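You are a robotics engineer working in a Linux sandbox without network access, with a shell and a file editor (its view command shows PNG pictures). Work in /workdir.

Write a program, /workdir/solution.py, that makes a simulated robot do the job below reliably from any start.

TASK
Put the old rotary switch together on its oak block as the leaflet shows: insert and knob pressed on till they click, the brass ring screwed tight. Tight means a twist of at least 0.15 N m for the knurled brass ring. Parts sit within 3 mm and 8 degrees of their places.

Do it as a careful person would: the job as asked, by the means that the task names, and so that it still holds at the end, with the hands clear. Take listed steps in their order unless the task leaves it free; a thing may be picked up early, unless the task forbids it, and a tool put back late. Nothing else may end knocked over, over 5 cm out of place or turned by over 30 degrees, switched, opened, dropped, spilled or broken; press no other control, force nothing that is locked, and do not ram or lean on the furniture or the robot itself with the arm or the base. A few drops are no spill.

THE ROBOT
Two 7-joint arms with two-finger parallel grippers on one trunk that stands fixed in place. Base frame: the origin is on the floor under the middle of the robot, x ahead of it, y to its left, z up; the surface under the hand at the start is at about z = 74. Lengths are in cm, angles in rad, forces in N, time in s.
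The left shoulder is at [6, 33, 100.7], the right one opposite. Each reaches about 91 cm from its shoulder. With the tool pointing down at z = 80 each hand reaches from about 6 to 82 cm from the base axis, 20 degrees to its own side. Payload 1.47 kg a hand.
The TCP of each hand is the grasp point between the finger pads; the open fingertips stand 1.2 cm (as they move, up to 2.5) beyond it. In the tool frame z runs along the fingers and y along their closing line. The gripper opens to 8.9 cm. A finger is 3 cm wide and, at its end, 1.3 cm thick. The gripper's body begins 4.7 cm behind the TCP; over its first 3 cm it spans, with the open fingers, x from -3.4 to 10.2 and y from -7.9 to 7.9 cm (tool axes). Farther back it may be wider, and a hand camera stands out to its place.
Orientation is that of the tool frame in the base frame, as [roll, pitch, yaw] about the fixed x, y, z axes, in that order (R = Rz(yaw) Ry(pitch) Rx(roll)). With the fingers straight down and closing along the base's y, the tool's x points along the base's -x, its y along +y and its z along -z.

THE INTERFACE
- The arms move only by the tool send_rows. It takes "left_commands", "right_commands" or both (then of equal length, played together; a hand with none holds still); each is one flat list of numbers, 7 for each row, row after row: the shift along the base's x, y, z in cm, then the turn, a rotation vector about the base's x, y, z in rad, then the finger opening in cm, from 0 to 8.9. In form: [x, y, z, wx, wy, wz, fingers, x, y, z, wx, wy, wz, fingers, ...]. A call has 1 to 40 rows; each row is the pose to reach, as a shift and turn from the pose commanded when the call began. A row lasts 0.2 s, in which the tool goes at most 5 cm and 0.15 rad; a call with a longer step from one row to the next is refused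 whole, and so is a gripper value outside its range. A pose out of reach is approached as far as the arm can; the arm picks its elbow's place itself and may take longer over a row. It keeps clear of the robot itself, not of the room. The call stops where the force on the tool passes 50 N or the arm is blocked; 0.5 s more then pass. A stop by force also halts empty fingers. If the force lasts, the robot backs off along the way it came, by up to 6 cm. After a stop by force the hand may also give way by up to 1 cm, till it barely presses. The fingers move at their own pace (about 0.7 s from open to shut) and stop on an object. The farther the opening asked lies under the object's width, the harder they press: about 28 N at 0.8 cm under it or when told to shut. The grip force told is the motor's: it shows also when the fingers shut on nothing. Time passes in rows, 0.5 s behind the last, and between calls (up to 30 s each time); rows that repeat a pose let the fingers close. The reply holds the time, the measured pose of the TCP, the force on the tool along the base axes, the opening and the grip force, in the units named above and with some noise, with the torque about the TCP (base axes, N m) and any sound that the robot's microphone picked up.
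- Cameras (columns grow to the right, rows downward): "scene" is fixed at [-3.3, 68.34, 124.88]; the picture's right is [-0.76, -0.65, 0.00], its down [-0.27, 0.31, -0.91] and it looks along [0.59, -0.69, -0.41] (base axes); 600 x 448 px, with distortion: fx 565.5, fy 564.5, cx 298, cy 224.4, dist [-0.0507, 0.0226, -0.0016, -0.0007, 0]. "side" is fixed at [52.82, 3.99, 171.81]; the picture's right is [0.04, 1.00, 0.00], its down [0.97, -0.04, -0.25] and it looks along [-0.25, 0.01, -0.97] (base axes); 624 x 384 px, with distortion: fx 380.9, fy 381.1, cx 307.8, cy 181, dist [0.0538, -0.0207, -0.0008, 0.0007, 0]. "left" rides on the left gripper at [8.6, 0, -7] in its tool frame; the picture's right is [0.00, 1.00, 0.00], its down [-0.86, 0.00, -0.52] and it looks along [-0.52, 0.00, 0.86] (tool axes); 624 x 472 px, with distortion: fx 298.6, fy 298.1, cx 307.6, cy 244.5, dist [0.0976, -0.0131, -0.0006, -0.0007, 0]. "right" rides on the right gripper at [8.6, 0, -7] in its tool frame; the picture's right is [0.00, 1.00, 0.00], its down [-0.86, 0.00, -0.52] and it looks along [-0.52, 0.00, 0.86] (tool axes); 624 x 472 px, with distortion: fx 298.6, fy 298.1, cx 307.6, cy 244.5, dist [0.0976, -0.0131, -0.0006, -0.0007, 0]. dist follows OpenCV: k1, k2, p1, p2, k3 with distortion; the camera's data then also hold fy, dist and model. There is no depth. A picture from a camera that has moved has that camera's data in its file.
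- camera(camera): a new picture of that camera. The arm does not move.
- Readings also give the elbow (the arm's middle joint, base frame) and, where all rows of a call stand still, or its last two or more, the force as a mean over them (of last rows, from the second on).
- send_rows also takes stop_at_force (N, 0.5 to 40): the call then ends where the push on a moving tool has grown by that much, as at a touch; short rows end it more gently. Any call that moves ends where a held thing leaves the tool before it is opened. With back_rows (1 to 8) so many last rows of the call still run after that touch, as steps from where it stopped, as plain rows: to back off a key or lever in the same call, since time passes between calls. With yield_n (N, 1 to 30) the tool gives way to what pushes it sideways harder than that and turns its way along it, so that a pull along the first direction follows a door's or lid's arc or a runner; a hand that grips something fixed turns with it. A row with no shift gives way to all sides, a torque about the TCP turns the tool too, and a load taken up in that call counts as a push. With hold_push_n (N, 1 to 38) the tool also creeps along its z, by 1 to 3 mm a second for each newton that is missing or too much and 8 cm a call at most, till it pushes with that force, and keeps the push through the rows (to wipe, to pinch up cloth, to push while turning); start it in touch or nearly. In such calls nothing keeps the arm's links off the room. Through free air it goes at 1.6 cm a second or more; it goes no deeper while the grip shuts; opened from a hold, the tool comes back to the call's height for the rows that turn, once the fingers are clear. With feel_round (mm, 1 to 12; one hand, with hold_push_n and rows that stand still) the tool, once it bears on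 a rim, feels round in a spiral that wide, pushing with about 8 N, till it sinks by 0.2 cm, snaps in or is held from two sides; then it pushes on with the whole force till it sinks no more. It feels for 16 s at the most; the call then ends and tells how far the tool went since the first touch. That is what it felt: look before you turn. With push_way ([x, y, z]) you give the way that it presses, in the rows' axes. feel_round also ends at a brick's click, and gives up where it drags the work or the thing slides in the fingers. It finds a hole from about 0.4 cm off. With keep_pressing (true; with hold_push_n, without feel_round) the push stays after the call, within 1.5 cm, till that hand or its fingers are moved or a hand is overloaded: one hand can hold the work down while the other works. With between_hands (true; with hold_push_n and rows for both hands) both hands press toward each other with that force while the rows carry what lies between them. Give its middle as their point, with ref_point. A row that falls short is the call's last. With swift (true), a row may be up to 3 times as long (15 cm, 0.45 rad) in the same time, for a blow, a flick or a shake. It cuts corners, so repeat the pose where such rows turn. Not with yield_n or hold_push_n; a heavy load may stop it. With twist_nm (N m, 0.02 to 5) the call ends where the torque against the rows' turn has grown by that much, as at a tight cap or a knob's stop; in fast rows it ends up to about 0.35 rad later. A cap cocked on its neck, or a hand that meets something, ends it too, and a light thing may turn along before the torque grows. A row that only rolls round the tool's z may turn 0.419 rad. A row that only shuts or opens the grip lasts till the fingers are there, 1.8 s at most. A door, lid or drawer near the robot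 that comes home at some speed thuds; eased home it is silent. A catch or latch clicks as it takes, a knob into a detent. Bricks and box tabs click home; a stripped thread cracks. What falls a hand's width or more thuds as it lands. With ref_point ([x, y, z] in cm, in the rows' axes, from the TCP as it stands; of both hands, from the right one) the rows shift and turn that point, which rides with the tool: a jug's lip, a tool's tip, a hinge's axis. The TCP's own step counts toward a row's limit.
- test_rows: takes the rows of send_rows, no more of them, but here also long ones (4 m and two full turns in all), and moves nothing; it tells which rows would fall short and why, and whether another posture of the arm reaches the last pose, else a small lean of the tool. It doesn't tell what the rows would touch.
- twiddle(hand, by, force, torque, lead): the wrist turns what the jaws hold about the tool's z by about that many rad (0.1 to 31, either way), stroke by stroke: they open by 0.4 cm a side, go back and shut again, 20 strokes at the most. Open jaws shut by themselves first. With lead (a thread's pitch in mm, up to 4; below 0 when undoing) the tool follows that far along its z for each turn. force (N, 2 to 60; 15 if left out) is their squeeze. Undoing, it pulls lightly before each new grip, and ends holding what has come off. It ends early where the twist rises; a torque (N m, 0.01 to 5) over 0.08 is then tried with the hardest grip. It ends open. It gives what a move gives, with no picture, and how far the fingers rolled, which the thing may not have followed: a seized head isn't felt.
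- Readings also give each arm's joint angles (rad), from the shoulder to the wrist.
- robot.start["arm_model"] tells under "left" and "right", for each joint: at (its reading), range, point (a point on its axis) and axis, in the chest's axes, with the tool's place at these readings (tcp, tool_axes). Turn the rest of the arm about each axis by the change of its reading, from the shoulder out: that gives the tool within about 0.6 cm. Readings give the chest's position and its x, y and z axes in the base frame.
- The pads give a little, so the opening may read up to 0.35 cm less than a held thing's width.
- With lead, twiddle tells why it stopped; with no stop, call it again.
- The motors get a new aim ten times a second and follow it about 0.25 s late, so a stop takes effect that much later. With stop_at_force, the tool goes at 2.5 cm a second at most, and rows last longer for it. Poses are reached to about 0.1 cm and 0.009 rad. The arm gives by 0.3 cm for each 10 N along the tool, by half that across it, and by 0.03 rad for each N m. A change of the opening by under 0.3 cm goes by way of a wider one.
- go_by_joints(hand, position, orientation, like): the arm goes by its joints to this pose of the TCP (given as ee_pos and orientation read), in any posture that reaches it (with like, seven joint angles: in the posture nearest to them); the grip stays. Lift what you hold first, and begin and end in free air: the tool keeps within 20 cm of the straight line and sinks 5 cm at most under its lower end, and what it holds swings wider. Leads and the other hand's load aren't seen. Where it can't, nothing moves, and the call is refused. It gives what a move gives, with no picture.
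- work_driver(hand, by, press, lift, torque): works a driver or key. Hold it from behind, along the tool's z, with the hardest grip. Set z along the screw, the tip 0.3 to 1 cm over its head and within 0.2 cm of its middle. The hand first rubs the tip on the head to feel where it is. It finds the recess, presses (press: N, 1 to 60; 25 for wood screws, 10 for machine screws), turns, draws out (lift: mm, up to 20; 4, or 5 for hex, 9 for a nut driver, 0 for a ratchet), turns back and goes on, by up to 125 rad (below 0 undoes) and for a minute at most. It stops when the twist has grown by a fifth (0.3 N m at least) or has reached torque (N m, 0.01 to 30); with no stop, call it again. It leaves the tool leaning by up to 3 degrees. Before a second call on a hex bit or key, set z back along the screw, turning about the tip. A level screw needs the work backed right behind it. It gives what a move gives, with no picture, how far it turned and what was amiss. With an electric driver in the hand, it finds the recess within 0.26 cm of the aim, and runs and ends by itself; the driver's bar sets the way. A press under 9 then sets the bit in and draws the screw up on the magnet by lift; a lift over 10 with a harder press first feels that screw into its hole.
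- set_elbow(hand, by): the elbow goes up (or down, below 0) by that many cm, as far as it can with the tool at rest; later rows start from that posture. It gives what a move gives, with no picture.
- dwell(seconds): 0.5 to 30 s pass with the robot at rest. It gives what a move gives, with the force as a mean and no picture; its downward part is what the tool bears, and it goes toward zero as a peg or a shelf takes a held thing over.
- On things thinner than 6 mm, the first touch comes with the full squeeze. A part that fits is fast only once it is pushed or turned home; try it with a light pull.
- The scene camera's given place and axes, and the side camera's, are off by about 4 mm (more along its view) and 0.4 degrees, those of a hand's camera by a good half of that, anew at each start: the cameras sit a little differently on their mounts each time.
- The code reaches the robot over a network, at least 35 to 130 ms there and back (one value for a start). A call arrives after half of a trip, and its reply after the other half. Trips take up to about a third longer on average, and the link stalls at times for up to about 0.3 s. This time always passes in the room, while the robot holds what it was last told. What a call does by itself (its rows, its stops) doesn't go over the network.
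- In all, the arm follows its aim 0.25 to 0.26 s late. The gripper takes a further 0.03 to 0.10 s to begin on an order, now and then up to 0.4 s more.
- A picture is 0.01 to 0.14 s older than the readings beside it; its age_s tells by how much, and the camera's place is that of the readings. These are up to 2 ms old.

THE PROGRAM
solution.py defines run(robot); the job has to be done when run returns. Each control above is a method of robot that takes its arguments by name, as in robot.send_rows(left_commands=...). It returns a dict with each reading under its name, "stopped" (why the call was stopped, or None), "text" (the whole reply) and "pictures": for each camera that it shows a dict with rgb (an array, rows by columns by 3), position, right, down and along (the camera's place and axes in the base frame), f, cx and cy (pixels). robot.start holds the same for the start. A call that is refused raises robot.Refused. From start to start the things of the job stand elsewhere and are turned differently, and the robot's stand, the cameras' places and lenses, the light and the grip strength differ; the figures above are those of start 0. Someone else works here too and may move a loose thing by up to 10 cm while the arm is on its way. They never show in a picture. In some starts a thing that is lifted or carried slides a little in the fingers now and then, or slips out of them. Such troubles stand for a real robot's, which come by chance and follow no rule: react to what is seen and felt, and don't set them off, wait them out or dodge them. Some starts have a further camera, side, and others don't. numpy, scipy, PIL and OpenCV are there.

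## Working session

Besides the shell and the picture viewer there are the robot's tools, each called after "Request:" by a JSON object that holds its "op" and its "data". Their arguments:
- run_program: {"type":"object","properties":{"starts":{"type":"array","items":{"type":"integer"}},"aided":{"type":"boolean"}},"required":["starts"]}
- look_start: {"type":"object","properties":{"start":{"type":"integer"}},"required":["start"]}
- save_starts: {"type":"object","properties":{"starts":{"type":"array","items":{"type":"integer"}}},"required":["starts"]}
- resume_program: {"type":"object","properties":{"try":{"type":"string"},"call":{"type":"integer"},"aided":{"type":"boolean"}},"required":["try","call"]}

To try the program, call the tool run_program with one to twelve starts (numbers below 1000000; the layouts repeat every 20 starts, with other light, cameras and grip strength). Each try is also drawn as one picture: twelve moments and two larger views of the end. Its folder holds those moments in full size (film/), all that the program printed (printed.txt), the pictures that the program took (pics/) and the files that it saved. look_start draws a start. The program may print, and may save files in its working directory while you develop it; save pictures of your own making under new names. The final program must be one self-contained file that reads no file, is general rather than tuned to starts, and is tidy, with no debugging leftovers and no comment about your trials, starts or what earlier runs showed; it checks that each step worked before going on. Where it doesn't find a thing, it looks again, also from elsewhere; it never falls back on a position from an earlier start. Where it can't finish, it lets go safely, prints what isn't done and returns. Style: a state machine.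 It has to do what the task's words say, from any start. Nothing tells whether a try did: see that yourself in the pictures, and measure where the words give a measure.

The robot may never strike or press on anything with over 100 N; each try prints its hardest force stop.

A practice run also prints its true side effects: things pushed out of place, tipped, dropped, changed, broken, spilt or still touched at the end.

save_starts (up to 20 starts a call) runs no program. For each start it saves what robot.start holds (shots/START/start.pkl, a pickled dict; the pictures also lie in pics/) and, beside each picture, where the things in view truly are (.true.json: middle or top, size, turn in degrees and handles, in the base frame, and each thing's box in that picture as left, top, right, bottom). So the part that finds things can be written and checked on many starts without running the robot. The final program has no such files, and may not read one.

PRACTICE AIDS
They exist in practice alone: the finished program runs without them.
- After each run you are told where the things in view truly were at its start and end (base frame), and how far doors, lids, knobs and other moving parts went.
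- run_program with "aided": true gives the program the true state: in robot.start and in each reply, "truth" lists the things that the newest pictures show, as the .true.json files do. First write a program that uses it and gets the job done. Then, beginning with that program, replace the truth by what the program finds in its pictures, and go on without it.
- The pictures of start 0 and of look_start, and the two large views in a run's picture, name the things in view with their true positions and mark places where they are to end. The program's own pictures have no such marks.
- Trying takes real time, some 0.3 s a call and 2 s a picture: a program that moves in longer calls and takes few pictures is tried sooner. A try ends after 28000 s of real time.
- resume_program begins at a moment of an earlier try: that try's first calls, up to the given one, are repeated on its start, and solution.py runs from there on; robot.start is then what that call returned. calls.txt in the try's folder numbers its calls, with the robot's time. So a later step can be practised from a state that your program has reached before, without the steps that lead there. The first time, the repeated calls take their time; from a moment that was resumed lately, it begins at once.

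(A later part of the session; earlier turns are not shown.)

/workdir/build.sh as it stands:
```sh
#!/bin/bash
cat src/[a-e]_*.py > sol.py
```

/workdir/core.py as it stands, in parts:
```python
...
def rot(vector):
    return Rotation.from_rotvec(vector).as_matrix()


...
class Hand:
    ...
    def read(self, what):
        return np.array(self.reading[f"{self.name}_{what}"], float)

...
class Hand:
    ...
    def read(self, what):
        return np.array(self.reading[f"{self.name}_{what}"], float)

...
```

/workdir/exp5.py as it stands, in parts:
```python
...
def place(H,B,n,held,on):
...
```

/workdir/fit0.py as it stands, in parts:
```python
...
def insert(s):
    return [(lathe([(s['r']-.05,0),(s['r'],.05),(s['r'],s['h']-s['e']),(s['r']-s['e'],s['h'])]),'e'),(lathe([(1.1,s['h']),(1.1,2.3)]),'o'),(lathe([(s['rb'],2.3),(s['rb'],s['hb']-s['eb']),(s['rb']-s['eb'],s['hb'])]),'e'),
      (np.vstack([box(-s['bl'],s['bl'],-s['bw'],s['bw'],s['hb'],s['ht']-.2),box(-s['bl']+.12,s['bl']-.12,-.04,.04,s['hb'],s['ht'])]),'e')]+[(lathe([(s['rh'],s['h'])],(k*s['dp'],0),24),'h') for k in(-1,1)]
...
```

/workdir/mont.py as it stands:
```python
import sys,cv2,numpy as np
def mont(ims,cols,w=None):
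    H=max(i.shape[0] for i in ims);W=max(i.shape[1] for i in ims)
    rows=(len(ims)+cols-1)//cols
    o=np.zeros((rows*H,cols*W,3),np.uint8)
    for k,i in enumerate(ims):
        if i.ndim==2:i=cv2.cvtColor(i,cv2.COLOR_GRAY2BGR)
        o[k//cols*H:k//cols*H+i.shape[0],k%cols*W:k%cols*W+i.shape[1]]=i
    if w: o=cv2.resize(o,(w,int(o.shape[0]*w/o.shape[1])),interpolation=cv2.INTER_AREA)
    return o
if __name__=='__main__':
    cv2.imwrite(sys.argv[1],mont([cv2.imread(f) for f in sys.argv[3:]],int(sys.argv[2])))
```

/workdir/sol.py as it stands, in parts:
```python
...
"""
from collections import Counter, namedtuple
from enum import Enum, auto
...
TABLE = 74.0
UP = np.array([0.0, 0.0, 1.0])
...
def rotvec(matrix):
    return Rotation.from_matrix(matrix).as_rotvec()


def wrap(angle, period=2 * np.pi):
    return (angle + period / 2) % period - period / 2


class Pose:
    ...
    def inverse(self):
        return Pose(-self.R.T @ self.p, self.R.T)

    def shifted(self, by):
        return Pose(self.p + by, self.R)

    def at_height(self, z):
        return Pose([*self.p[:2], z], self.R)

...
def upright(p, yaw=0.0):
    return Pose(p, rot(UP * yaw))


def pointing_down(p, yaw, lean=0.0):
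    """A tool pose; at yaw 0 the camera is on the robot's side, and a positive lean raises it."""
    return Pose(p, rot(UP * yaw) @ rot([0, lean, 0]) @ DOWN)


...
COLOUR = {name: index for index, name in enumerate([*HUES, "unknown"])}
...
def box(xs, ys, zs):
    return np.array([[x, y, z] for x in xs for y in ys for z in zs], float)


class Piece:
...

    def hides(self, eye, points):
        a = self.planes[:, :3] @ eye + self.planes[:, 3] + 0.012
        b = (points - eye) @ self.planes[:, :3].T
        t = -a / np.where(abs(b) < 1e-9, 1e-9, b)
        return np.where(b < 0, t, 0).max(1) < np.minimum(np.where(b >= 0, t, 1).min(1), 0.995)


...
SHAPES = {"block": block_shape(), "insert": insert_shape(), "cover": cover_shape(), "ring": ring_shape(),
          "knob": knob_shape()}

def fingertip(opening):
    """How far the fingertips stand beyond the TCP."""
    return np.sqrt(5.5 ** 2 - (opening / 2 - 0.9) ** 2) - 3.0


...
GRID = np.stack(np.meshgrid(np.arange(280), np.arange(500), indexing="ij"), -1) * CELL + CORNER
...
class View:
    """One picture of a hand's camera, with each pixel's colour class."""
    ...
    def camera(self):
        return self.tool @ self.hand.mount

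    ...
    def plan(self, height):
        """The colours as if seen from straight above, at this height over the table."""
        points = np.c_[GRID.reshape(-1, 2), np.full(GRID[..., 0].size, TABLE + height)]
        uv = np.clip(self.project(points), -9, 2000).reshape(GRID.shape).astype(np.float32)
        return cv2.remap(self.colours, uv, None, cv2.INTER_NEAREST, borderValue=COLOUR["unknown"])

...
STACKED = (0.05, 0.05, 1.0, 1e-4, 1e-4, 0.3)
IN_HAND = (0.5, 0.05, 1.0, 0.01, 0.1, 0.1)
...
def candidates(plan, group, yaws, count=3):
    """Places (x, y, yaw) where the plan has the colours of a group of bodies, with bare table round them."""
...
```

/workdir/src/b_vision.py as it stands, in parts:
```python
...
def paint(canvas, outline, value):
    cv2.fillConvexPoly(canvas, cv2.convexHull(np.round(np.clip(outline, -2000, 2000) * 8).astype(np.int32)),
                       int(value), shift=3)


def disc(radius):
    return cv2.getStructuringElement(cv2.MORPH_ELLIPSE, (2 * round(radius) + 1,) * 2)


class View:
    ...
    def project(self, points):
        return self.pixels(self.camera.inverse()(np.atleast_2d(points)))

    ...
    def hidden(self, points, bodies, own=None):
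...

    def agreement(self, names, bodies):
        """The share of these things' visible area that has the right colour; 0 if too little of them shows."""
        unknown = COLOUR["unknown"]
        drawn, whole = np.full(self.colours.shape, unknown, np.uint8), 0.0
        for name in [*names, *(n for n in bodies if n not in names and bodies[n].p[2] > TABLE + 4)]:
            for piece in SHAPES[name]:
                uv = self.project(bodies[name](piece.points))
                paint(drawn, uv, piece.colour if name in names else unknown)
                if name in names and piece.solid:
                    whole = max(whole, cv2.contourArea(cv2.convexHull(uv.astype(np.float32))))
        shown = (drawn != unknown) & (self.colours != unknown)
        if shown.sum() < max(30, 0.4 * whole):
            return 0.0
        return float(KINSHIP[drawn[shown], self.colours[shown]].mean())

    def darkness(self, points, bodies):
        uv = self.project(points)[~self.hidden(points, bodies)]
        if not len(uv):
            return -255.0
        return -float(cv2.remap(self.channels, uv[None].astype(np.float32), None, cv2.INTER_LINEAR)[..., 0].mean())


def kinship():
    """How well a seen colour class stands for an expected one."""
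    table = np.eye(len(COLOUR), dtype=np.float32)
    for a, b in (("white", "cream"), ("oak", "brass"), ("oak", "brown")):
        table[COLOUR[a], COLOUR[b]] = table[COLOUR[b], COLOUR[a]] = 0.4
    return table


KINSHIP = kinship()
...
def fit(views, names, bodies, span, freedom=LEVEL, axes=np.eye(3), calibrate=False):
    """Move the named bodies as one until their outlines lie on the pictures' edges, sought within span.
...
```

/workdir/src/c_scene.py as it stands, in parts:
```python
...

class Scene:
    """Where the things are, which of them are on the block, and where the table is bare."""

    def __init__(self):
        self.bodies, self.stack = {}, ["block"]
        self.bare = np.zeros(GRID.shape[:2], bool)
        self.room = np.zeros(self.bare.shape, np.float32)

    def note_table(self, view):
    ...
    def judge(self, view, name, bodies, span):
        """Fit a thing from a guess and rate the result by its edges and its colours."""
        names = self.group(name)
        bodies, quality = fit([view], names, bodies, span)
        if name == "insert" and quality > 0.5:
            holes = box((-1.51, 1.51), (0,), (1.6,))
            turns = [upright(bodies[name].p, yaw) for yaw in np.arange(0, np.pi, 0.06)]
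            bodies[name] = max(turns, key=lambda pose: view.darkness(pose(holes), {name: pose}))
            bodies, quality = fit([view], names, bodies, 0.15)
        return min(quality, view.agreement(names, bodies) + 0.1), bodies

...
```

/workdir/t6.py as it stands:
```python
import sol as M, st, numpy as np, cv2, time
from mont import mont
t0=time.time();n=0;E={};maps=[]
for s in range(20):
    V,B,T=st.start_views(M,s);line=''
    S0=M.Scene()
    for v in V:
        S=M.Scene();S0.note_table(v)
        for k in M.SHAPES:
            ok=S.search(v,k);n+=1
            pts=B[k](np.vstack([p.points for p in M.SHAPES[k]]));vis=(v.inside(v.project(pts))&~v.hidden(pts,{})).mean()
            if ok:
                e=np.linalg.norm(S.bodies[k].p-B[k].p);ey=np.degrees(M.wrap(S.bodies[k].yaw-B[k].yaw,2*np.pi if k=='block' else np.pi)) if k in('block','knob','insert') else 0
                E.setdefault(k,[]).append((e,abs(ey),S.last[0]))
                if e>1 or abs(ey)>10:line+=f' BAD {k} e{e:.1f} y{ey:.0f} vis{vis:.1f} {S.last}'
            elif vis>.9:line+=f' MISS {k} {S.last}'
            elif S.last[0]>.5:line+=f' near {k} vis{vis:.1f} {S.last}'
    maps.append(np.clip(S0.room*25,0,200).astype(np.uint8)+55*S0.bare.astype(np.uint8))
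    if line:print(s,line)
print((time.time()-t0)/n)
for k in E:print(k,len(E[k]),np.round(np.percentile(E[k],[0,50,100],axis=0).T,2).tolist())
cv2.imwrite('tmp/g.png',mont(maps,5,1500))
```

```bash
cd /workdir && python - <<'E'
import re
p='src/b_vision.py';s=open(p).read()
old=s[s.index('    def agreement(self'):s.index('def kinship():')]
new='''    def agreement(self, names, bodies):
        """How well these things' visible area has their colours, with table round it; 0 if too little shows."""
        unknown = COLOUR["unknown"]
        drawn, whole = np.full(self.colours.shape, unknown, np.uint8), 0.0
        solid, others = np.zeros_like(drawn), np.zeros_like(drawn)
        for name, pose in bodies.items():
            for piece in SHAPES[name]:
                uv = self.project(pose(piece.points))
                if name in names:
                    paint(drawn, uv, piece.colour)
                    paint(solid, uv, 1)
                    whole = max(whole, cv2.contourArea(cv2.convexHull(uv.astype(np.float32))))
                elif pose.p[2] > TABLE + 1:
                    paint(others, uv, 1)
        visible = (self.colours != unknown) & (others == 0)
        shown = visible & (drawn != unknown)
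        rim = visible & (cv2.dilate(solid, disc(8)) > cv2.dilate(solid, disc(4)))
        if shown.sum() < max(30, 0.4 * whole) or not rim.any():
            return 0.0
        return min(KINSHIP[drawn[shown], self.colours[shown]].mean(), (self.colours[rim] == COLOUR["table"]).mean() + 0.2)

    def sample(self, points):
        """Brightness, redness and yellowness at these points."""
        uv = self.project(points)[None].astype(np.float32)
        return cv2.remap(self.channels, uv, None, cv2.INTER_LINEAR, borderMode=cv2.BORDER_REPLICATE)[0]


'''
s=s.replace(old,new)
s=s.replace('''        table[COLOUR[a], COLOUR[b]] = table[COLOUR[b], COLOUR[a]] = 0.4
''','''        table[COLOUR[a], COLOUR[b]] = table[COLOUR[b], COLOUR[a]] = 0.4
    table[COLOUR["oak"], COLOUR["brown"]] = 0.9
''')
open(p,'w').write(s)
p='src/c_scene.py';s=open(p).read()
old=s[s.index('        if name == "insert" and'):s.index('        return min(quality')]
new='''        if name == "insert" and quality > 0.5:
            bodies[name] = turn_to_holes(view, bodies[name])
            bodies, quality = fit([view], names, bodies, 0.15)
'''
s=s.replace(old,new)
s=s.replace('''class Scene:''','''def turn_to_holes(view, insert):
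    """Turn the insert so that its holes lie on dark spots in white, with the brass terminals between them."""
    holes, terminals = box((-1.51, 1.51), (0,), (1.58,)), box((0,), (-1.55, 1.55), (1.9,))
    beside = box((-1.42, 1.42), (-0.52, 0.52), (1.58,))

    def likeness(pose):
        spots = [pose(points) for points in (holes, beside, terminals)]
        spots = [points[~view.hidden(points + 0.1 * UP, {"insert": pose})] for points in spots]
        if not all(map(len, spots)):
            return -np.inf
        dark, white, brass = (view.sample(points).mean(0) for points in spots)
        return white[0] - dark[0] + 2 * (brass[2] - dark[2])

    return max((upright(insert.p, yaw) for yaw in np.arange(0, np.pi, 0.05)), key=likeness)


class Scene:''')
open(p,'w').write(s)
E
./build.sh; python t6.py
```

```text
1  near knob vis0.0 [np.float64(0.61), np.float64(0.6), np.float32(0.58), np.float32(0.49), 0.44, 0.43, np.float32(0.42), np.float32(0.4), 0.2, 0.0] near insert vis0.6 [0.59, 0.42, 0.25, 0.0]
3  near knob vis0.0 [np.float32(0.6), np.float32(0.59), np.float32(0.57), np.float32(0.55), np.float32(0.53), np.float32(0.53), np.float32(0.52), 0.5, 0.5, 0.0]
5  near block vis0.1 [0.67, 0.53, 0.47, 0.41, 0.4, 0.36, 0.0] near insert vis0.8 [0.54, 0.41, 0.34, 0.0]
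7  BAD insert e0.3 y17 vis1.0 [np.float32(0.94), 0.0] near knob vis0.0 [np.float64(0.63), np.float32(0.6), np.float32(0.59), np.float32(0.46), np.float32(0.45), np.float32(0.43), np.float32(0.43), np.float32(0.41), 0.35, 0.0] near knob vis0.0 [np.float32(0.54), np.float32(0.53), np.float32(0.5), np.float32(0.46), np.float32(0.45), np.float32(0.41), 0.27, 0.24, 0.22, 0.0]
11  near knob vis0.3 [np.float32(0.61), np.float32(0.58), np.float32(0.58), np.float32(0.49), np.float32(0.49), np.float32(0.48), 0.29, 0.0, 0.0, 0.0]
12  near cover vis0.2 [0.54, 0.4, 0.16, 0.0] MISS knob [np.float32(0.57), 0.56, np.float32(0.56), np.float32(0.54), 0.53, np.float32(0.52), np.float32(0.51), 0.47, 0.0, 0.0]
14  BAD knob e0.0 y17 vis1.0 [0.72, 0.69, 0.47, 0.35, 0.3, 0.29, 0.23, 0.18, 0.16, 0.0]
15  near knob vis0.0 [np.float32(0.57), np.float32(0.53), np.float32(0.53), np.float32(0.52), np.float32(0.5), np.float32(0.45), np.float32(0.41), np.float32(0.36), np.float32(0.34), 0.0]
19  near knob vis0.0 [np.float32(0.66), np.float32(0.6), np.float32(0.56), np.float64(0.55), np.float64(0.54), 0.54, 0.38, 0.35, 0.33, 0.0]
0.9091013503074646
block 35 [[0.05, 0.27, 0.68], [0.02, 0.2, 0.77], [0.75, 0.94, 0.99]]
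cover 30 [[0.02, 0.28, 0.61], [0.0, 0.0, 0.0], [0.86, 0.91, 0.99]]
ring 30 [[0.04, 0.23, 0.63], [0.0, 0.0, 0.0], [0.71, 0.85, 1.0]]
insert 30 [[0.09, 0.27, 0.97], [0.03, 0.42, 17.29], [0.81, 0.94, 0.96]]
knob 30 [[0.02, 0.22, 0.64], [0.01, 0.63, 16.51], [0.72, 0.98, 1.0]]
```

```bash
cd /workdir && python - <<'E'
p='src/a_geometry.py';s=open(p).read()
s=s.replace('''    def hides(self, eye, points):''','''    def distance(self, points):
        return (points @ self.planes[:, :3].T + self.planes[:, 3]).max(1)

    def hides(self, eye, points):''')
s=s.replace('''def fingertip(opening):''','''# Grip width and the fingertips' height over the part's foot; the foot's height over the table where it meets the
# switch, where it comes to rest, and where it ends; whether it is keyed, so that it fits two ways only and clicks.
Part = namedtuple("Part", "width tip entry rest seat keyed")
PARTS = {"insert": Part(4.6, 0.35, 3.1, 2.0, 2.0, True), "cover": Part(5.3, 0.35, 6.9, 2.0, 2.0, False),
         "ring": Part(2.55, 0.2, 6.9, 5.3, 4.7, False), "knob": Part(1.0, 1.0, 6.9, 5.7, 5.7, True)}


def fingertip(opening):''')
s+='''

def hand_balls(opening):
    """Balls (x, y, z, radius) that enclose the gripper, its camera and the wrist."""
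    y, tip = opening / 2, fingertip(opening)
    half = [(-0.8, y + 0.65, tip - 0.6, 0.9), (0.8, y + 0.65, tip - 0.6, 0.9), (0, y + 1.3, -2.8, 1.9),
            (0, 7, -6.2, 2.1), (0, 2.2, -7.5, 3.4), (0, 1.8, -12, 3.8)]
    middle = [(9, 0, -7.9, 2.3), (5.5, 0, -10.5, 1.3), (-4.4, 0, -9.7, 2.2), (0, 0, -17, 4.2), (0, 0, -23, 5.5)]
    return np.vstack([half, np.multiply(half, (1, -1, 1, 1)), middle])
'''
open(p,'w').write(s)
E
cat > src/c_scene.py <<'E'


# ---------------------------------------------------------------- what is known of the table

TALLEST = 27.5
LEAN_BACK = np.array([0.4, 0.0, 0.0])


def turn_to_holes(view, insert):
    """Turn the insert so that its holes lie on dark spots in white, with the brass terminals between them."""
    holes, terminals = box((-1.51, 1.51), (0,), (1.58,)), box((0,), (-1.55, 1.55), (1.9,))
    beside = box((-1.42, 1.42), (-0.52, 0.52), (1.58,))

    def likeness(pose):
        spots = [pose(points) for points in (holes, beside, terminals)]
        spots = [points[~view.hidden(points + 0.1 * UP, {"insert": pose})] for points in spots]
        if not all(map(len, spots)):
            return -np.inf
        dark, white, brass = (view.sample(points).mean(0) for points in spots)
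        return white[0] - dark[0] + 2 * (brass[2] - dark[2])

    return max((upright(insert.p, yaw) for yaw in np.arange(0, np.pi, 0.05)), key=likeness)


class Scene:
    """Where the things were last seen, which of them are on the block, and where the table is bare."""

    def __init__(self):
        self.bodies, self.stack, self.missing = {}, ["block"], set(SHAPES)
        self.bare = np.zeros(GRID.shape[:2], bool)
        self.room = np.zeros(self.bare.shape, np.float32)

    @property
    def present(self):
        return {name: pose for name, pose in self.bodies.items() if name not in self.missing or name in self.stack}

    def on_axis(self, height, yaw=0.0):
        return self.bodies["block"] @ upright(UP * height, yaw)

    def note_table(self, view):
        """Extend the map of the distance to anything tall or unseen; small islands on the table are low things."""
        self.bare |= view.plan(0) == COLOUR["table"]
        near_edge = (GRID[..., 0] < 30) & (abs(GRID[..., 1]) < 52)
        blocked = cv2.morphologyEx((~self.bare & ~near_edge).astype(np.uint8), cv2.MORPH_OPEN, disc(5.5 / CELL))
        blocked |= cv2.dilate(blocked, disc(1.5 / CELL)) & ~self.bare
        outside, inside = (cv2.distanceTransform(area, cv2.DIST_L2, 5) for area in (1 - blocked, blocked))
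        self.room = (outside - inside) * CELL

    def room_at(self, points):
        cells = np.clip(np.round((points[..., :2] - CORNER) / CELL).astype(int), 0, np.array(self.bare.shape) - 1)
        return self.room[cells[..., 0], cells[..., 1]]

    def headroom(self, tool, opening):
        """The hand's distance from tall things. The leaflet leans back, so there is more room higher up."""
        balls = hand_balls(opening)
        centres, radii = tool(balls[:, :3]), balls[:, 3]
        heights = centres[:, 2] - TABLE
        beside = self.room_at(centres - np.outer(heights, LEAN_BACK))
        return float((np.maximum(beside, heights - TALLEST) - radii).min())

    def clearance(self, tool, opening, but=()):
        """The hand's distance from tall things and from the block and the parts."""
        balls = hand_balls(opening)
        gaps = [(piece.distance((pose.inverse() @ tool)(balls[:, :3])) - balls[:, 3]).min()
                for name, pose in self.present.items() if name not in but for piece in SHAPES[name] if piece.solid]
        return min([self.headroom(tool, opening) - 1, *gaps])

    def group(self, name):
        return self.stack if name == "block" else [name]

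    def judge(self, view, name, guess, span, freedom=LEVEL):
        """Fit a thing from a guess and rate the result by its edges and its colours."""
        names = self.group(name)
        bodies, quality = fit([view], names, {**self.present, **guess}, span, freedom)
        if name == "insert" and quality > 0.5:
            bodies[name] = turn_to_holes(view, bodies[name])
            bodies, quality = fit([view], names, bodies, 0.15, freedom)
        return float(min(quality, view.agreement(names, bodies) + 0.1)), bodies

    def accept(self, name, results, least):
        score, bodies = max(results, key=lambda result: result[0], default=(0.0, {}))
        if score > least:
            self.bodies.update(bodies)
            self.missing.discard(name)
        return score > least

    def follow(self, view, name, span=0.7):
        """Measure a thing near its last place. Returns whether it is there."""
        guess = {n: self.bodies[n] for n in self.group(name)}
        return self.accept(name, [self.judge(view, name, guess, span)], 0.6)

    def search(self, view, name):
        """Look for a thing on the table in the whole picture. Returns whether it was found."""
        group, yaws, turns = {name: Pose()}, [0.0], [0.0]
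        if name == "block":
            middle = upright([-4.2, 0, 0])
            group = {n: middle @ self.bodies[name].inverse() @ self.bodies[n] for n in self.stack[1:]}
            group, yaws, turns = {name: middle, **group}, np.arange(0, np.pi, 0.1), [0, np.pi]
        elif name == "knob":
            yaws, turns = np.arange(0, np.pi, 0.26), [0, -0.5, 0.5]
        results = []
        for x, y, yaw in candidates(view.plan(1.0 if name == "ring" else 1.7), group, yaws):
            for turn in turns:
                guess = {n: upright([x, y, TABLE], yaw + turn) @ pose for n, pose in group.items()}
                results.append(self.judge(view, name, guess, 1.0))
            if max(score for score, _ in results) > 0.85:
                break
        return self.accept(name, results, 0.7)

    def search_stack(self, view, name):
        """Look for a part on the switch's axis, between its entry and its rest. Returns whether it is there."""
        heights = np.linspace(PARTS[name].rest, PARTS[name].entry, 4)
        results = [self.judge(view, name, {name: self.on_axis(height)}, 0.4, STACKED) for height in heights]
        return self.accept(name, results, 0.6)
E
cat > src/d_hand.py <<'E'


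# ---------------------------------------------------------------- the arms

CRUISE = TABLE + 12
ABOVE_ALL = TABLE + 31
WRIST_RANGE = 2.85
GIVE = np.array([0.015, 0.015, 0.03])


class Setback(Exception):
    """A step did not go as planned."""


class Hand:
    """One arm with its gripper and its camera. The aim is the commanded pose, which the readings show with some play."""

    def __init__(self, robot, name, scene, sounds):
        self.robot, self.name, self.scene, self.sounds, self.reading = robot, name, scene, sounds, robot.start
        self.side = 1 if name == "left" else -1
        self.shoulder = np.add(robot.start["arm_model"][name]["point"][0], robot.start["chest position"])
        self.aim, self.asked = self.pose, min(8.9, self.opening)
        picture = robot.start["pictures"][name]
        axes = Rotation.from_matrix(np.c_[picture["right"], picture["down"], picture["along"]]).as_matrix()
        self.mount, self.calibrated = self.pose.inverse() @ Pose(picture["position"], axes), False

    def read(self, what):
        return np.array(self.reading[f"{self.name}_{what}"], float)

    @property
    def pose(self):
        return Pose(self.read("ee_pos"), Rotation.from_euler("xyz", self.read("orientation")).as_matrix())

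    @property
    def opening(self):
        return float(self.read("opening"))

    @property
    def push(self):
        return float(self.read("contact_force")[2])

    @property
    def twist(self):
        return float(self.read("wrist_torque")[2])

    def holds(self, width):
        return self.asked < width - 0.5 and abs(self.opening - width) < 0.4

    def distance(self, p):
        return float(np.linalg.norm((p - self.shoulder)[:2]))

    def bearing(self, p):
        return float(np.arctan2(p[1] - self.shoulder[1], p[0] - self.shoulder[0]))

    def wrist(self, pose):
        """The last joint's angle for a pose: 0 with the camera facing back from beyond the hand."""
        return wrap(pose.yaw - self.bearing(pose.p) - np.pi)

    def posed(self, p, wrist, lean=0.0):
        return pointing_down(p, self.bearing(p) + np.pi + wrist, lean)

    def viewing(self, spot, wrist, lean, distance):
        """The pose whose camera has a spot in the middle of its picture."""
        pose = self.posed(spot, wrist, lean)
        return pose.shifted(spot - pose(self.mount([0, 0, distance])))

    @property
    def parking(self):
        return self.posed([*self.shoulder[:2] + (20, 6 * self.side), ABOVE_ALL], 0.0)

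    def reaches(self, pose):
        joint = pose([0, 0, -24.7])
        stretch = np.hypot(self.distance(joint) - 7.6, joint[2] - self.shoulder[2])
        from_other_hand = np.linalg.norm(pose.p[:2] - self.parking.p[:2] * (1, -1))
        return stretch < 62 and self.distance(joint) > 17 and self.distance(pose(self.mount.p)) > 13 \
            and from_other_hand > 19 and abs(self.wrist(pose)) < WRIST_RANGE

    def look(self):
        return View(self.robot.camera(camera=self.name)["pictures"][self.name], self, self.pose, self.opening)

    def note(self, reply, expected=None):
        """Take in a reply. A stop that wasn't asked for is a setback; returns whether the expected one came."""
        self.reading = reply
        for line in reply["text"].splitlines():
            if line.startswith("heard"):
                self.sounds.update(re.findall(r"[a-z]+", line))
        if reply["stopped"]:
            self.aim = self.pose.shifted(-GIVE * self.read("contact_force"))
            if not expected or expected not in reply["stopped"]:
                raise Setback(reply["stopped"])
        return bool(reply["stopped"])

    def send(self, rows, **options):
        """Play rows of a shift and a turn each. Returns whether a touch or a twist ended them early."""
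        flat = [float(value) for row in rows for value in (*row, self.asked)]
        reply = self.robot.send_rows(**{self.name + "_commands": flat}, **options)
        if self.note(reply, "torque" if "twist_nm" in options else "push" if "stop_at_force" in options else None):
            return True
        aim = Pose(self.aim.p + rows[-1][:3], rot(rows[-1][3:]) @ self.aim.R)
        gap = self.pose.p - GIVE * self.read("contact_force") - aim.p
        share = 1.0 if "hold_push_n" in options or np.linalg.norm(gap) > 0.6 else 0.4
        self.aim = Pose(aim.p + share * gap, rot(share * rotvec(self.pose.R @ aim.R.T)) @ aim.R)
        return False

    def move(self, goal, step=3.0, **options):
        """A short straight move."""
        whole = np.r_[goal.p - self.aim.p, rotvec(goal.R @ self.aim.R.T)]
        count = min(int(max(np.linalg.norm(whole[:3]) / step, np.linalg.norm(whole[3:]) / 0.13)) + 1, 38)
        return self.send([whole * min(1, k / count) for k in range(1, count + 3)], **options)

    def rise(self, z, step=3.0):
        if self.aim.p[2] < z - 0.3:
            self.move(self.aim.at_height(z), step)

    def roll(self, angle, step=0.4, **options):
        count = int(abs(angle) / step) + 1
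        return self.send([np.r_[0, 0, 0, UP * angle * min(1, k / count)] for k in range(1, count + 3)], **options)

    def settle(self, goal, within):
        """The arm lands a little differently each time: ask for the pose until it is near enough."""
        for _ in range(8):
            if np.linalg.norm((goal.p - self.pose.p)[:2]) < within:
                break
            self.move(goal)

    def grip(self, opening):
        self.asked = max(opening, 0.0)
        self.send([np.zeros(6)] * 2)

    def route(self, start, goal, turning):
        """Poses a few cm apart on a straight way; the wrist turns within the given span of it."""
        joint = self.side * self.read("joint angles")[6]
        wrists = joint + wrap(self.wrist(start) - joint), self.wrist(goal)
        poses = []
        for t in np.linspace(0, 1, 25):
            turned = np.interp(t, turning, (0, 1))
            along = t if turning == (0, 1) else np.clip((t - turning[1] % 1) / (1 - np.ptp(turning)), 0, 1)
            poses.append(self.posed(start.p + along * (goal.p - start.p), np.interp(turned, (0, 1), wrists),
                                    np.interp(turned, (0, 1), (start.lean, goal.lean))))
        return poses

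    def travel(self, goal):
        """Go up, across and down, on the lowest way that keeps clear of tall things."""
        ways = []
        for level in np.linspace(CRUISE, ABOVE_ALL, 4):
            start, end = (pose.at_height(max(pose.p[2], level)) for pose in (self.aim, goal))
            for turning in ((0, 1), (0, 0.5), (0.5, 1)):
                poses = self.route(start, end, turning)
                if self.reaches(end):
                    ways.append((min(2.5, *(self.scene.headroom(pose, self.opening) for pose in poses[1:])), poses))
        if not ways:
            raise Setback("out of reach")
        poses = max(ways, key=lambda way: way[0])[1]
        self.rise(poses[0].p[2])
        for pose, following in zip(poses[1:], poses[2:] + [None]):
            if following is None or np.linalg.norm(following.p - self.aim.p) > 12 \
                    or pose is poses[12] and np.linalg.norm(rotvec(pose.R @ self.aim.R.T)) > 0.5:
                self.swing(pose)
        if goal.p[2] < self.aim.p[2] - 0.3:
            self.move(goal)

    def swing(self, pose):
        """Go to a pose by the joints, with the elbow straight above the line from the shoulder."""
        like = self.read("joint angles")
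        like[[0, 2, 4, 6]] = -self.side * self.bearing(pose.p), 0, 0, self.side * self.wrist(pose)
        self.note(self.robot.go_by_joints(hand=self.name, position=pose.p.tolist(), like=like.tolist(),
                                          orientation=Rotation.from_matrix(pose.R).as_euler("xyz").tolist()))
        self.aim = pose
E
grep -h -o "stopped in row.*" runs/*/log.txt runs/*/printed.txt 2>/dev/null| sed 's/[0-9.]\+/N/g' | cut -c1-200 | sort | uniq -c; grep -h "stopped" runs/013_start4/calls.txt | head -5;  grep -h -o "heard.*" runs/*/log.txt | sort | uniq -c
```

```text
      9 stopped in row N (left hand): the force on the tool changed by as much as was asked; the commanded pose now lies on the row's line, as far along as the tool got
      1 stopped in row N (left hand): the held thing left the tool; the commanded pose is now the measured one
     10 stopped in row N (left hand): the torque grew by the amount asked; the commanded pose is now the measured one
      2 stopped in row N (right hand): the arm was blocked (forearm on something outside); the commanded pose is now the measured one
      7 stopped in row N (right hand): the arm was blocked (upper arm on something outside); the commanded pose is now the measured one
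      1 stopped in row N (right hand): the arm was blocked; the commanded pose is now the measured one
      9 stopped in row N (right hand): the force on the tool changed by as much as was asked; the commanded pose now lies on the row's line, as far along as the tool got
      4 stopped in row N (right hand): the force on the tool changed by as much as was asked; the commanded pose now lies on the row's line, as far along as the tool got ["stopped in row N (right hand): the f
      4 stopped in row N (right hand): the held thing left the tool; the commanded pose is now the measured one
      1 stopped in row N (right hand): the held thing left the tool; the commanded pose is now the measured one ['stopped in row N (right hand): the held thing left the tool; the commanded pose is now the mea
      2 stopped in row N (right hand): the torque grew by the amount asked; the commanded pose is now the measured one
```

```bash
cd /workdir && python - <<'E'
p='src/a_geometry.py';s=open(p).read()
s=s.replace('from collections import','import re\nfrom collections import')
s=s.replace('''    @property
    def tilt(self):
        return float(np.arccos(np.clip(self.R[2, 2], -1, 1)))
''','''    @property
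    def lean(self):
        return float(np.arcsin(np.clip(self.R[2, 0], -1, 1)))
''')
open(p,'w').write(s)
p='src/c_scene.py';s=open(p).read()
s=s.replace('''TALLEST = 27.5
''','''TALLEST = 27.5
HALF_WIDTH = 55.0
''')
s=s.replace('''        return float((np.maximum(beside, heights - TALLEST) - radii).min())''','''        return float((np.minimum(np.maximum(beside, heights - TALLEST), HALF_WIDTH - abs(centres[:, 1])) - radii).min())''')
s=s.replace("< 30) & (abs(GRID[..., 1]) < 52)","< 30").replace("near_edge = (GRID","near_edge = GRID")
s=s.replace('''"""The hand's distance from tall things. The leaflet leans back, so there is more room higher up."""''','''"""The hand's distance from tall things and walls. The leaflet leans back, so there is more room higher up."""''')
open(p,'w').write(s)
p='src/d_hand.py';s=open(p).read()
old=s[s.index('    def note(self'):s.index('        aim = Pose(self.aim.p + rows')]
new='''    def note(self, reply):
        """Take in a reply. Returns whether a stop came that was asked for; any other stop is a setback."""
        self.reading, stop = reply, reply["stopped"]
        for line in reply["text"].splitlines():
            if line.startswith("heard"):
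                self.sounds.update(re.findall(r"[a-z]+", line))
        if stop:
            self.aim = self.pose.shifted(-GIVE * self.read("contact_force"))
            if "asked" not in stop:
                raise Setback(stop)
        return bool(stop)

    def send(self, rows, **options):
        """Play rows of a shift and a turn each. Returns whether a touch or a twist ended them early."""
        flat = [float(value) for row in rows for value in (*row, self.asked)]
        if self.note(self.robot.send_rows(**{self.name + "_commands": flat}, **options)):
            return True
'''
s=s.replace(old,new)
old=s[s.index('    def route(self'):s.index('    def swing(self')]
new='''    def stations(self, corners, spacing):
        """Poses at most this far apart along corners that are given as (x, y, z, wrist, lean)."""
        poses = []
        for a, b in zip(corners, corners[1:]):
            count = int(np.ceil(np.linalg.norm((b - a) * (1, 1, 1, 6, 25)) / spacing))
            poses += [self.posed(c[:3], *c[3:]) for c in np.linspace(a, b, count + 1)[1:]]
        return poses

    def travel(self, goal):
        """Go up, across and down on the lowest clear way; the wrist turns under way, or else first or last."""
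        joint = self.side * self.read("joint angles")[6]
        ways = []
        for level in np.linspace(CRUISE, ABOVE_ALL, 4):
            start, end = (pose.at_height(max(pose.p[2], level)) for pose in (self.aim, goal))
            a = np.r_[start.p, joint + wrap(self.wrist(start) - joint), start.lean]
            b = np.r_[end.p, self.wrist(end), end.lean]
            if self.reaches(end):
                ways += [[a, b], [a, np.r_[a[:3], b[3:]], b], [a, np.r_[b[:3], a[3:]], b]]
        if not ways:
            raise Setback("out of reach")
        way = max(ways, key=lambda corners: min([2.5] + [self.scene.headroom(pose, self.opening)
                                                         for pose in self.stations(corners, 2)]))
        self.rise(way[0][2])
        for pose in self.stations(way, 13):
            self.swing(pose)
        if goal.p[2] < self.aim.p[2] - 0.3:
            self.move(goal)

'''
s=s.replace(old,new)
open(p,'w').write(s)
E
cat > src/e_job.py <<'E'


# ---------------------------------------------------------------- the job

HOVER = 9.2
TIGHT = 0.15
TRIES = 14


class State(Enum):
    SURVEY = auto()
    LOCATE = auto()
    CALIBRATE = auto()
    GRASP = auto()
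    HAND_OVER = auto()
    ALIGN = auto()
    SEAT = auto()
    INSPECT = auto()
    SCREW = auto()
    TIGHTEN = auto()
    CHECK = auto()
    RECOVER = auto()
    STOP = auto()


class Job:
    """The state machine: each state is a method that does a step, checks it and returns the next state."""

    def __init__(self, robot):
        self.robot, self.scene, self.sounds = robot, Scene(), Counter()
        self.hands = [Hand(robot, name, self.scene, self.sounds) for name in ("left", "right")]
        self.hand = None
        self.steps = ["insert", "cover", "ring", "screw", "knob", "check"]
        self.setbacks = Counter()
        self.held, self.released, self.turned = None, False, 0.0

    def run(self):
        state = State.SURVEY
        while state is not State.STOP:
            try:
                state = getattr(self, state.name.lower())()
            except (Setback, self.robot.Refused) as reason:
                print(f"{self.step}, {state.name.lower()}: {reason}")
                self.setbacks[self.step] += 1
                state = State.RECOVER if self.setbacks[self.step] < TRIES else State.STOP
        self.let_go()
        print("Not done: " + ", ".join(self.steps) if self.steps else "The switch is put together.")

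    @property
    def step(self):
        return self.steps[0]

    @property
    def clicks(self):
        return self.sounds["snap"] - self.sounds["pop"]

    @property
    def block(self):
        return self.scene.bodies["block"]

    def advance(self):
        self.steps.pop(0)
        self.released = False
        return State.LOCATE if self.steps else State.STOP

    # -- finding things

    def survey(self):
        for hand in self.hands:
            self.take_stock(View(self.robot.start["pictures"][hand.name], hand, hand.pose, hand.opening))
        for hand in self.hands:
            hand.travel(hand.parking)
            self.take_stock(hand.look())
        return State.LOCATE

    def take_stock(self, view):
        self.scene.note_table(view)
        for name in sorted(self.scene.missing):
            self.scene.search(view, name)

    def use(self, hand):
        if self.hand not in (None, hand):
            self.hand.travel(self.hand.parking)
        self.hand = hand

    def sight(self, name):
        """Measure a thing in a new picture, wherever it is in it."""
        view = self.hand.look()
        if not (self.scene.follow(view, name) or self.scene.search(view, name)):
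            self.scene.missing.add(name)
            raise Setback(f"the {name} is not in sight")
        return view

    def lookouts(self, name):
        """Hands and poses to look from: at the thing's last place first, then all over the table."""
        spots = [(40, 0), (40, -28), (40, 28), (58, -25), (58, 25), (28, 0)]
        if name in self.scene.bodies:
            spots.insert(0, self.scene.bodies[name].p[:2])
        for wrists in ((2.5, -2.5), (1.2, -1.2, 0.0)):
            for spot in (np.r_[spot, TABLE] for spot in spots):
                hands = [self.hand] if self.held else \
                    sorted(self.hands, key=lambda hand: hand.distance(spot) - 15 * (hand is self.hand))
                for wrist in wrists:
                    poses = [(hand, hand.viewing(spot, wrist, 0, 44)) for hand in hands]
                    yield from [(hand, pose) for hand, pose in poses
                                if hand.reaches(pose) and self.scene.headroom(pose, hand.opening) > 1][:1]

    def find(self, name):
        lookouts = self.lookouts(name)
        while name in self.scene.missing:
            hand, pose = next(lookouts, (None, None))
            if hand is None:
                self.setbacks[self.step] += TRIES // 3
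                raise Setback(f"the {name} is nowhere to be seen")
            self.use(hand)
            hand.travel(pose)
            self.take_stock(hand.look())

    def within_reach(self, hand, p):
        return hand.reaches(hand.posed([*p[:2], CRUISE + 2], 0.0))

    def locate(self):
        """Make sure of the things for this step, and choose the hand."""
        needed = ["block"] + [self.step] * (self.step in PARTS and not self.released and not self.held)
        for name in needed:
            self.find(name)
        if not self.held:
            places = [self.scene.bodies[name].p for name in needed]
            coming = [self.block.p] + [pose.p for pose in self.scene.present.values()]
            self.use(max(self.hands, key=lambda hand: ([self.within_reach(hand, p) for p in reversed(places)],
                                                       hand.calibrated, -max(map(hand.distance, coming)))))
        if not self.within_reach(self.hand, self.block.p):
            return State.HAND_OVER if self.held else State.GRASP
        if not self.hand.calibrated and not self.held:
            return State.CALIBRATE
        if self.step not in PARTS:
            return State[self.step.upper()]
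        return State.INSPECT if self.released else State.ALIGN if self.held else State.GRASP

    def calibrate(self):
        """Find how the camera sits on the gripper, from pictures of the block taken from several sides."""
        hand, views = self.hand, []
        for wrist, lean in ((2.5, 0), (1.5, 0.35), (0.5, 0), (1.2, -0.25)):
            poses = [hand.viewing(self.block([1.5, 0, 2]), side * wrist, lean, distance)
                     for side in (hand.side, -hand.side) for distance in (21, 25)]
            poses = [pose for pose in poses if hand.reaches(pose) and self.scene.clearance(pose, hand.opening) > 1]
            if poses:
                hand.travel(poses[0])
                views.append(self.sight("block"))
        mount = hand.mount
        bodies, quality = fit(views, self.scene.stack, self.scene.present, 1.0, calibrate=True)
        if quality < 0.85:
            hand.mount = mount
            raise Setback("the pictures of the block disagree")
        self.scene.bodies.update(bodies)
        hand.calibrated = True
        return State.LOCATE

    # -- moving the parts

    def best_pose(self, p, yaws, opening, but):
        """Of the tool poses with these yaws at a place, the one with room for the hand and an easy wrist."""
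        hand = self.hand
        poses = [pose for pose in (pointing_down(p, yaw) for yaw in yaws) if hand.reaches(pose)]
        if not poses:
            raise Setback("out of reach")
        return max(poses, key=lambda pose: min(2.0, self.scene.clearance(pose, opening, but))
                   - 0.2 * abs(abs(hand.wrist(pose)) - 1.9))

    def grasp_pose(self):
        part, body = PARTS[self.step], self.scene.bodies[self.step]
        turns = {"insert": np.pi / 2 + np.linspace(-0.6, 0.6, 5), "knob": [0.0]}.get(self.step, np.arange(0, np.pi, 0.2))
        yaws = np.add.outer([body.yaw, body.yaw + np.pi], turns).ravel()
        return self.best_pose(body.p + UP * (part.tip + fingertip(part.width)), yaws, part.width + 2, [self.step])

    def grasp(self):
        hand, name, part, bodies = self.hand, self.step, PARTS[self.step], self.scene.bodies
        goal, expected = self.grasp_pose(), bodies[name]
        hand.grip(part.width + 2)
        hand.travel(goal.at_height(CRUISE + 2))
        self.sight(name)
        if np.linalg.norm(bodies[name].p - expected.p) > 1.5:
            return State.LOCATE
        turn = wrap(bodies[name].yaw - expected.yaw, np.pi) * part.keyed
        if abs(turn) > 0.3:
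            return State.GRASP
        goal = pointing_down(goal.p + bodies[name].p - expected.p, goal.yaw + turn)
        hand.move(goal.at_height(max(goal.p[2] + 3, CRUISE - 3)))
        if hand.move(goal, 0.5, stop_at_force=4):
            raise Setback("the fingers met something")
        hand.settle(goal, 0.1)
        if not self.scene.follow(hand.look(), name, 0.4):
            raise Setback(f"the {name} is not between the fingers")
        hand.grip(part.width - 1.5)
        if not hand.holds(part.width):
            raise Setback(f"the fingers did not close on the {name}")
        self.held = hand.pose.inverse() @ bodies[name]
        self.held.p[1] = 0
        self.scene.missing.add(name)
        self.measure_held(hand.look(), (0,))
        hand.rise(hand.aim.p[2] + 1.5, 0.5)
        hand.rise(CRUISE)
        return State.LOCATE

    def measure_held(self, view, slides=(0, 0.4, 0.8, 1.2)):
        """Measure the part in the fingers, where it may have slid down."""
        name, tool, best = self.step, view.tool, 0.4
        if not self.hand.holds(PARTS[name].width):
            raise Setback(f"the {name} has left the fingers")
        guesses = [tool @ self.held.shifted(UP * slide) for slide in slides]
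        for guess in guesses:
            bodies, quality = fit([view], [name], {name: guess}, 0.25, IN_HAND, tool.R)
            if quality > best + 0.03:
                best, self.held = quality, tool.inverse() @ bodies[name]

    def carrying(self, foot, yaw):
        """The tool pose with this yaw that brings the held part's foot to a place."""
        tool = pointing_down([0, 0, 0], yaw)
        return tool.shifted(foot - tool(self.held.p))

    def turn_to_fit(self):
        return wrap(self.block.yaw - (self.hand.pose @ self.held).yaw, np.pi) * PARTS[self.step].keyed

    def align(self):
        """Bring the part just over its place, measuring it and the block in the same pictures."""
        hand, part, axis = self.hand, PARTS[self.step], self.block.p
        yaws = hand.pose.yaw + self.turn_to_fit() + np.arange(0, 2 * np.pi, np.pi if part.keyed else 0.2)
        yaw = self.best_pose(axis + UP * (part.rest + self.held.p[2]), yaws, part.width + 1.5, self.scene.stack).yaw
        hand.travel(self.carrying(axis + UP * HOVER, yaw))
        hand.move(self.carrying(axis + UP * min(HOVER, part.entry + 3), yaw))
        for within in (0.3, 0.06):
            view = hand.look()
            self.measure_held(view)
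            if not self.scene.follow(view, "block", carried={self.step: hand.pose @ self.held}):
                self.scene.missing.add("block")
                raise Setback("the block is not under the hand")
            goal = self.carrying(self.block.p + UP * (part.entry + 0.5), hand.pose.yaw + self.turn_to_fit())
            hand.move(goal, 1.5)
            hand.settle(goal, within)
        return State.SEAT

    def seat(self):
        """Lower the part till it bears, and press a keyed one till it clicks."""
        hand, name, part = self.hand, self.step, PARTS[self.step]
        home, snaps = TABLE + part.rest + self.held.p[2], self.sounds["snap"]
        touched = hand.move(hand.aim.at_height(home - 0.5), 0.15, stop_at_force=4)
        if not touched or hand.pose.p[2] > home + 0.45:
            raise Setback(f"the {name} did not go on")
        for _ in range(8 * part.keyed):
            if self.sounds["snap"] == snaps and hand.push < 22:
                hand.move(hand.aim.shifted(-0.15 * UP), 0.1)
        if part.keyed and self.sounds["snap"] == snaps:
            raise Setback(f"the {name} did not click")
        hand.grip(part.width + 1.6)
        self.held, self.released = None, True
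        return State.INSPECT

    def look_at_switch(self, wrist):
        hand = self.hand
        yaws = hand.bearing(self.block.p) + np.pi + wrist + np.array([0, -0.5, 0.5, np.pi])
        hand.travel(self.best_pose(self.block.p + UP * 14, yaws, hand.opening, ()))
        return self.sight("block")

    def inspect(self):
        """See that the part sits where it should."""
        name, part, scene = self.step, PARTS[self.step], self.scene
        if self.hand.aim.p[2] < CRUISE - 0.5:
            self.hand.rise(CRUISE + 1)
            view = self.sight("block")
        else:
            view = self.look_at_switch(self.setbacks[name] % 4 - 1.5)
        if not scene.search_stack(view, name):
            self.released = not scene.search(view, name) and self.setbacks[name] % 4 != 3
            raise Setback(f"the {name} is not seen on the block")
        found = self.block.inverse() @ scene.bodies[name]
        if found.p[2] > part.rest + 0.25 or part.keyed and abs(wrap(found.yaw, np.pi)) > 0.12:
            self.released = False
            raise Setback(f"the {name} does not sit right")
        scene.bodies[name] = scene.on_axis(part.rest)
        scene.stack.append(name)
        return self.advance()

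    # -- the ring

    def over_ring(self, wrist):
        """Put the open fingers round the ring, with the wrist at this angle, and measure the ring's height."""
        hand, scene = self.hand, self.scene
        goal = hand.posed(self.block.p + UP * (PARTS["ring"].seat + 0.3 + fingertip(PARTS["ring"].width)), wrist)
        hand.grip(PARTS["ring"].width + 1.3)
        if np.linalg.norm(goal.p - hand.aim.p) < 1:
            hand.roll(wrist - hand.wrist(hand.aim))
        else:
            hand.travel(goal.at_height(CRUISE))
            self.sight("block")
            if np.linalg.norm((self.block.p - goal.p)[:2]) > 1:
                raise Setback("the block has moved")
        goal = pointing_down([*self.block.p[:2], goal.p[2]], goal.yaw)
        hand.move(goal, 0.5, stop_at_force=4)
        view = hand.look()
        if not scene.follow(view, "block"):
            raise Setback("the ring is not between the fingers")
        bodies, quality = fit([view], ["ring"], scene.present, 0.2, STACKED)
        if quality > 0.5:
            scene.bodies["ring"] = scene.on_axis(np.clip(bodies["ring"].p[2] - TABLE, PARTS["ring"].seat, PARTS["ring"].rest))
        hand.settle(goal.shifted([*(self.block.p - goal.p)[:2], 0]), 0.08)

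    def grip_ring(self):
        self.hand.grip(0)
        if not self.hand.holds(PARTS["ring"].width):
            raise Setback("the fingers did not close on the ring")

    def screw(self):
        """One light, long stroke of running the ring down."""
        hand = self.hand
        self.over_ring(2.1)
        if self.turned > 5.2 * 2 * np.pi:
            return State.TIGHTEN
        self.grip_ring()
        stopped = hand.roll(-4.2, 0.3, hold_push_n=3, twist_nm=0.08)
        self.turned += 2.1 - hand.wrist(hand.pose)
        return State.SCREW

    def tighten(self):
        hand = self.hand
        for _ in range(3):
            self.over_ring(2.1)
            hand.move(hand.aim.shifted(-0.6 * UP), 0.15, stop_at_force=4)
            self.grip_ring()
            hand.send([np.zeros(6)] * 6, hold_push_n=18)
            count = 0
            for _ in range(28):
                hand.roll(-0.15, 0.08, hold_push_n=18)
                count += hand.twist > 0.27
                if count > 1:
                    break
            hand.grip(PARTS["ring"].width + 1.3)
            if count > 1:
                break
        self.scene.bodies["ring"] = self.scene.on_axis(PARTS["ring"].seat)
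        hand.rise(CRUISE + 1)
        self.sight("block")
        return self.advance()

    def check(self):
        return self.advance()

    # -- when things go wrong

    def recover(self):
        """Get back into free air, and see what has become of the part."""
        hand = self.hand
        if hand is None:
            return State.SURVEY
        if self.held and not hand.holds(PARTS[self.step].width):
            self.scene.bodies[self.step], self.held = (hand.pose @ self.held).at_height(TABLE), None
        if not self.held:
            hand.grip(min(hand.opening + 1.5, 8.9))
        hand.rise(CRUISE + 1)
        if not self.held and not self.released and self.step in PARTS:
            self.scene.missing.add(self.step)
            hand.rise(CRUISE + 6)
            view = hand.look()
            if not self.scene.search(view, self.step):
                self.scene.search_stack(view, self.step)
        return State.LOCATE

    def let_go(self):
        if self.hand:
            self.hand.travel(self.hand.parking)


def run(robot):
    Job(robot).run()
E
python - <<'E'
p='/workdir/src/c_scene.py';s=open(p).read()
old=s[s.index('    def accept(self'):s.index('    def search(self')]
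new='''    def accept(self, name, results, least):
        score, bodies = max(results, key=lambda result: result[0], default=(0.0, {}))
        if score > least:
            self.bodies.update({n: bodies[n] for n in self.group(name)})
            self.missing.discard(name)
        return score > least

    def follow(self, view, name, span=0.7, carried=()):
        """Measure a thing near its last place. Returns whether it is there."""
        guess = dict(carried, **{n: self.bodies[n] for n in self.group(name)})
        return self.accept(name, [self.judge(view, name, guess, span)], 0.55)

'''
s=s.replace(old,new);open(p,'w').write(s)
E
cat > dev.py <<'E'


# ======== dev logging
import pickle,sys,builtins,time,traceback
_LOG=open('log.txt','w',buffering=1)
def log(*a):builtins.print(*a,file=_LOG)
def print(*a):builtins.print(*a);log('!!',*a)
NAMES={'oak switch block':'block','porcelain switch insert':'insert','round switch cover':'cover','knurled brass ring':'ring','cream wing knob':'knob'}
Pose.__repr__=lambda s:f"<{np.round(s.p,2).tolist()} {np.degrees(s.yaw):.1f}>"
def true_poses(r):
    o={}
    for t in r.get('truth') or []:
        if t['name'] in NAMES:
            n=NAMES[t['name']];a=np.radians(t['yaw']);c=np.array(t['centre'],float);c[2]=t['foot_top_z'][0]
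            if n=='block': c[:2]-=4.3*np.array([np.cos(a),np.sin(a)])
            o[n]=upright(c,a);o[n].tl=t['tilt']
    return o
JOB=[None];NPIC=[0]
def who():
    f=sys._getframe(2);o=[]
    while f and len(o)<2:
        if f.f_code.co_name not in('send','note','_note','_look','look','run','_st','<listcomp>','<genexpr>','<lambda>'):o.append(f.f_code.co_name)
        f=f.f_back
    return '<'.join(o)
def show(tag,H):
    r=H.reading;J=JOB[0]
    extra=[l.split(';')[0] for l in r['text'].split('\n') if not l.startswith(('left_','right_','chest','time','left joints','right joints'))]
    T=true_poses(r);tr=''
    st=J.steps[0] if J.steps else ''
    for n in ['block']+(['insert','ring'] if st=='screw' else [st]):
        if n in T:
            q=T[n];tr+=f" {n}={np.round(q.p,2).tolist()}/{np.degrees(q.yaw):.0f}/{q.tl}"
            if n==st and np.linalg.norm(q.p-H.pose.p)<7:tr+=f" inhand={np.round(H.pose.inverse()(q.p),2).tolist()}"
    p=H.pose
    log(f"  [{r['time']:.0f}] {H.name[0]} {tag} {np.round(p.p,2).tolist()} y{np.degrees(p.yaw):.0f} F{H.read('contact_force').tolist()} Tz{H.read('wrist_torque')[2]} o{H.opening} E{np.round(H.read('elbow')).astype(int).tolist()} j{H.read('joint angles')[6]:.1f}{tr}",'|' if extra else '',*extra)
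_n0,_v0,_a0,_j0,_m0,_fit0=Hand.note,View.__init__,Scene.accept,Job.__init__,Job.measure_held,fit
def _note(H,reply):
    w=who()
    try:return _n0(H,reply)
    finally:show(w,H)
def _view(v,picture,H,tool,opening):
    _v0(v,picture,H,tool,opening);tag=f'v{NPIC[0]:03d}';NPIC[0]+=1;J=JOB[0]
    pickle.dump(dict(jpg=None,rgb=picture['rgb'],f=v.f[0],fy=v.f[1],cx=v.centre[0],cy=v.centre[1],dist=v.dist,tool=(tool.p,tool.R),mount=(H.mount.p,H.mount.R),opening=opening,hand=H.name,truth=H.reading.get('truth'),who=who(),
        bodies={k:(b.p,b.R) for k,b in J.scene.bodies.items()},stack=list(J.scene.stack),missing=set(J.scene.missing),held=J.held and (J.held.p,J.held.R),step=J.steps[0]),open(tag+'.pkl','wb'))
    log('  LOOK',tag,who())
def _accept(S,name,results,least):
    ok=_a0(S,name,results,least);T=true_poses(JOB[0].hand.reading if JOB[0].hand else JOB[0].robot.start)
    e=f" err={np.round(S.bodies[name].p-T[name].p,2).tolist()}/{np.degrees(wrap(S.bodies[name].yaw-T[name].yaw,np.pi)):.0f}" if ok and name in T else ''
    log('  SEE',sys._getframe(1).f_code.co_name,name,ok,sorted((round(s,2) for s,_ in results),reverse=True)[:3],S.bodies[name] if ok else '',e);return ok
def _held(J,*a):
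    _m0(J,*a);log('  HELD',J.held)
def fit(views,names,bodies,*a,**k):
    m=views[0].hand.mount if views else None
    b,q=_fit0(views,names,bodies,*a,**k);c=sys._getframe(1).f_code.co_name
    if c!='judge':log('  FIT',c,names[0],round(q,2),b[names[0]],*([np.round((m.inverse()@views[0].hand.mount).p,2),len(views)] if k.get('calibrate') else []))
    return b,q
def _init(J,robot):_j0(J,robot);JOB[0]=J
Hand.note,View.__init__,Scene.accept,Job.__init__,Job.measure_held=_note,_view,_accept,_init,_held
def _wrapstate(n):
    f=getattr(Job,n)
    def _st(J):
        log('==',n.upper(),J.steps[0],f'clicks {J.clicks} turned {J.turned/6.283:.2f}');return f(J)
    setattr(Job,n,_st)
for _s in State:
    if hasattr(Job,_s.name.lower()):_wrapstate(_s.name.lower())
_run0=run
def run(robot):
    t=time.time()
    try:_run0(robot)
    except Exception:print(traceback.format_exc()[-1200:])
    J=JOB[0];print('sounds',dict(J.sounds),'real',round(time.time()-t),'sim',max(h.reading['time'] for h in J.hands),'pics',NPIC[0])
E
cat > mk.sh <<'E'
#!/bin/bash
cd /workdir; ./build.sh; cat sol.py dev.py $@ > solution.py; python -m py_compile solution.py
E
chmod +x mk.sh; ./mk.sh; python -m pyflakes sol.py 2>&1 | head; df -h . | tail -1
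```

```text
python3.13: No module named pyflakes
/dev/vda        252G  2.0G   80G   3% /
```

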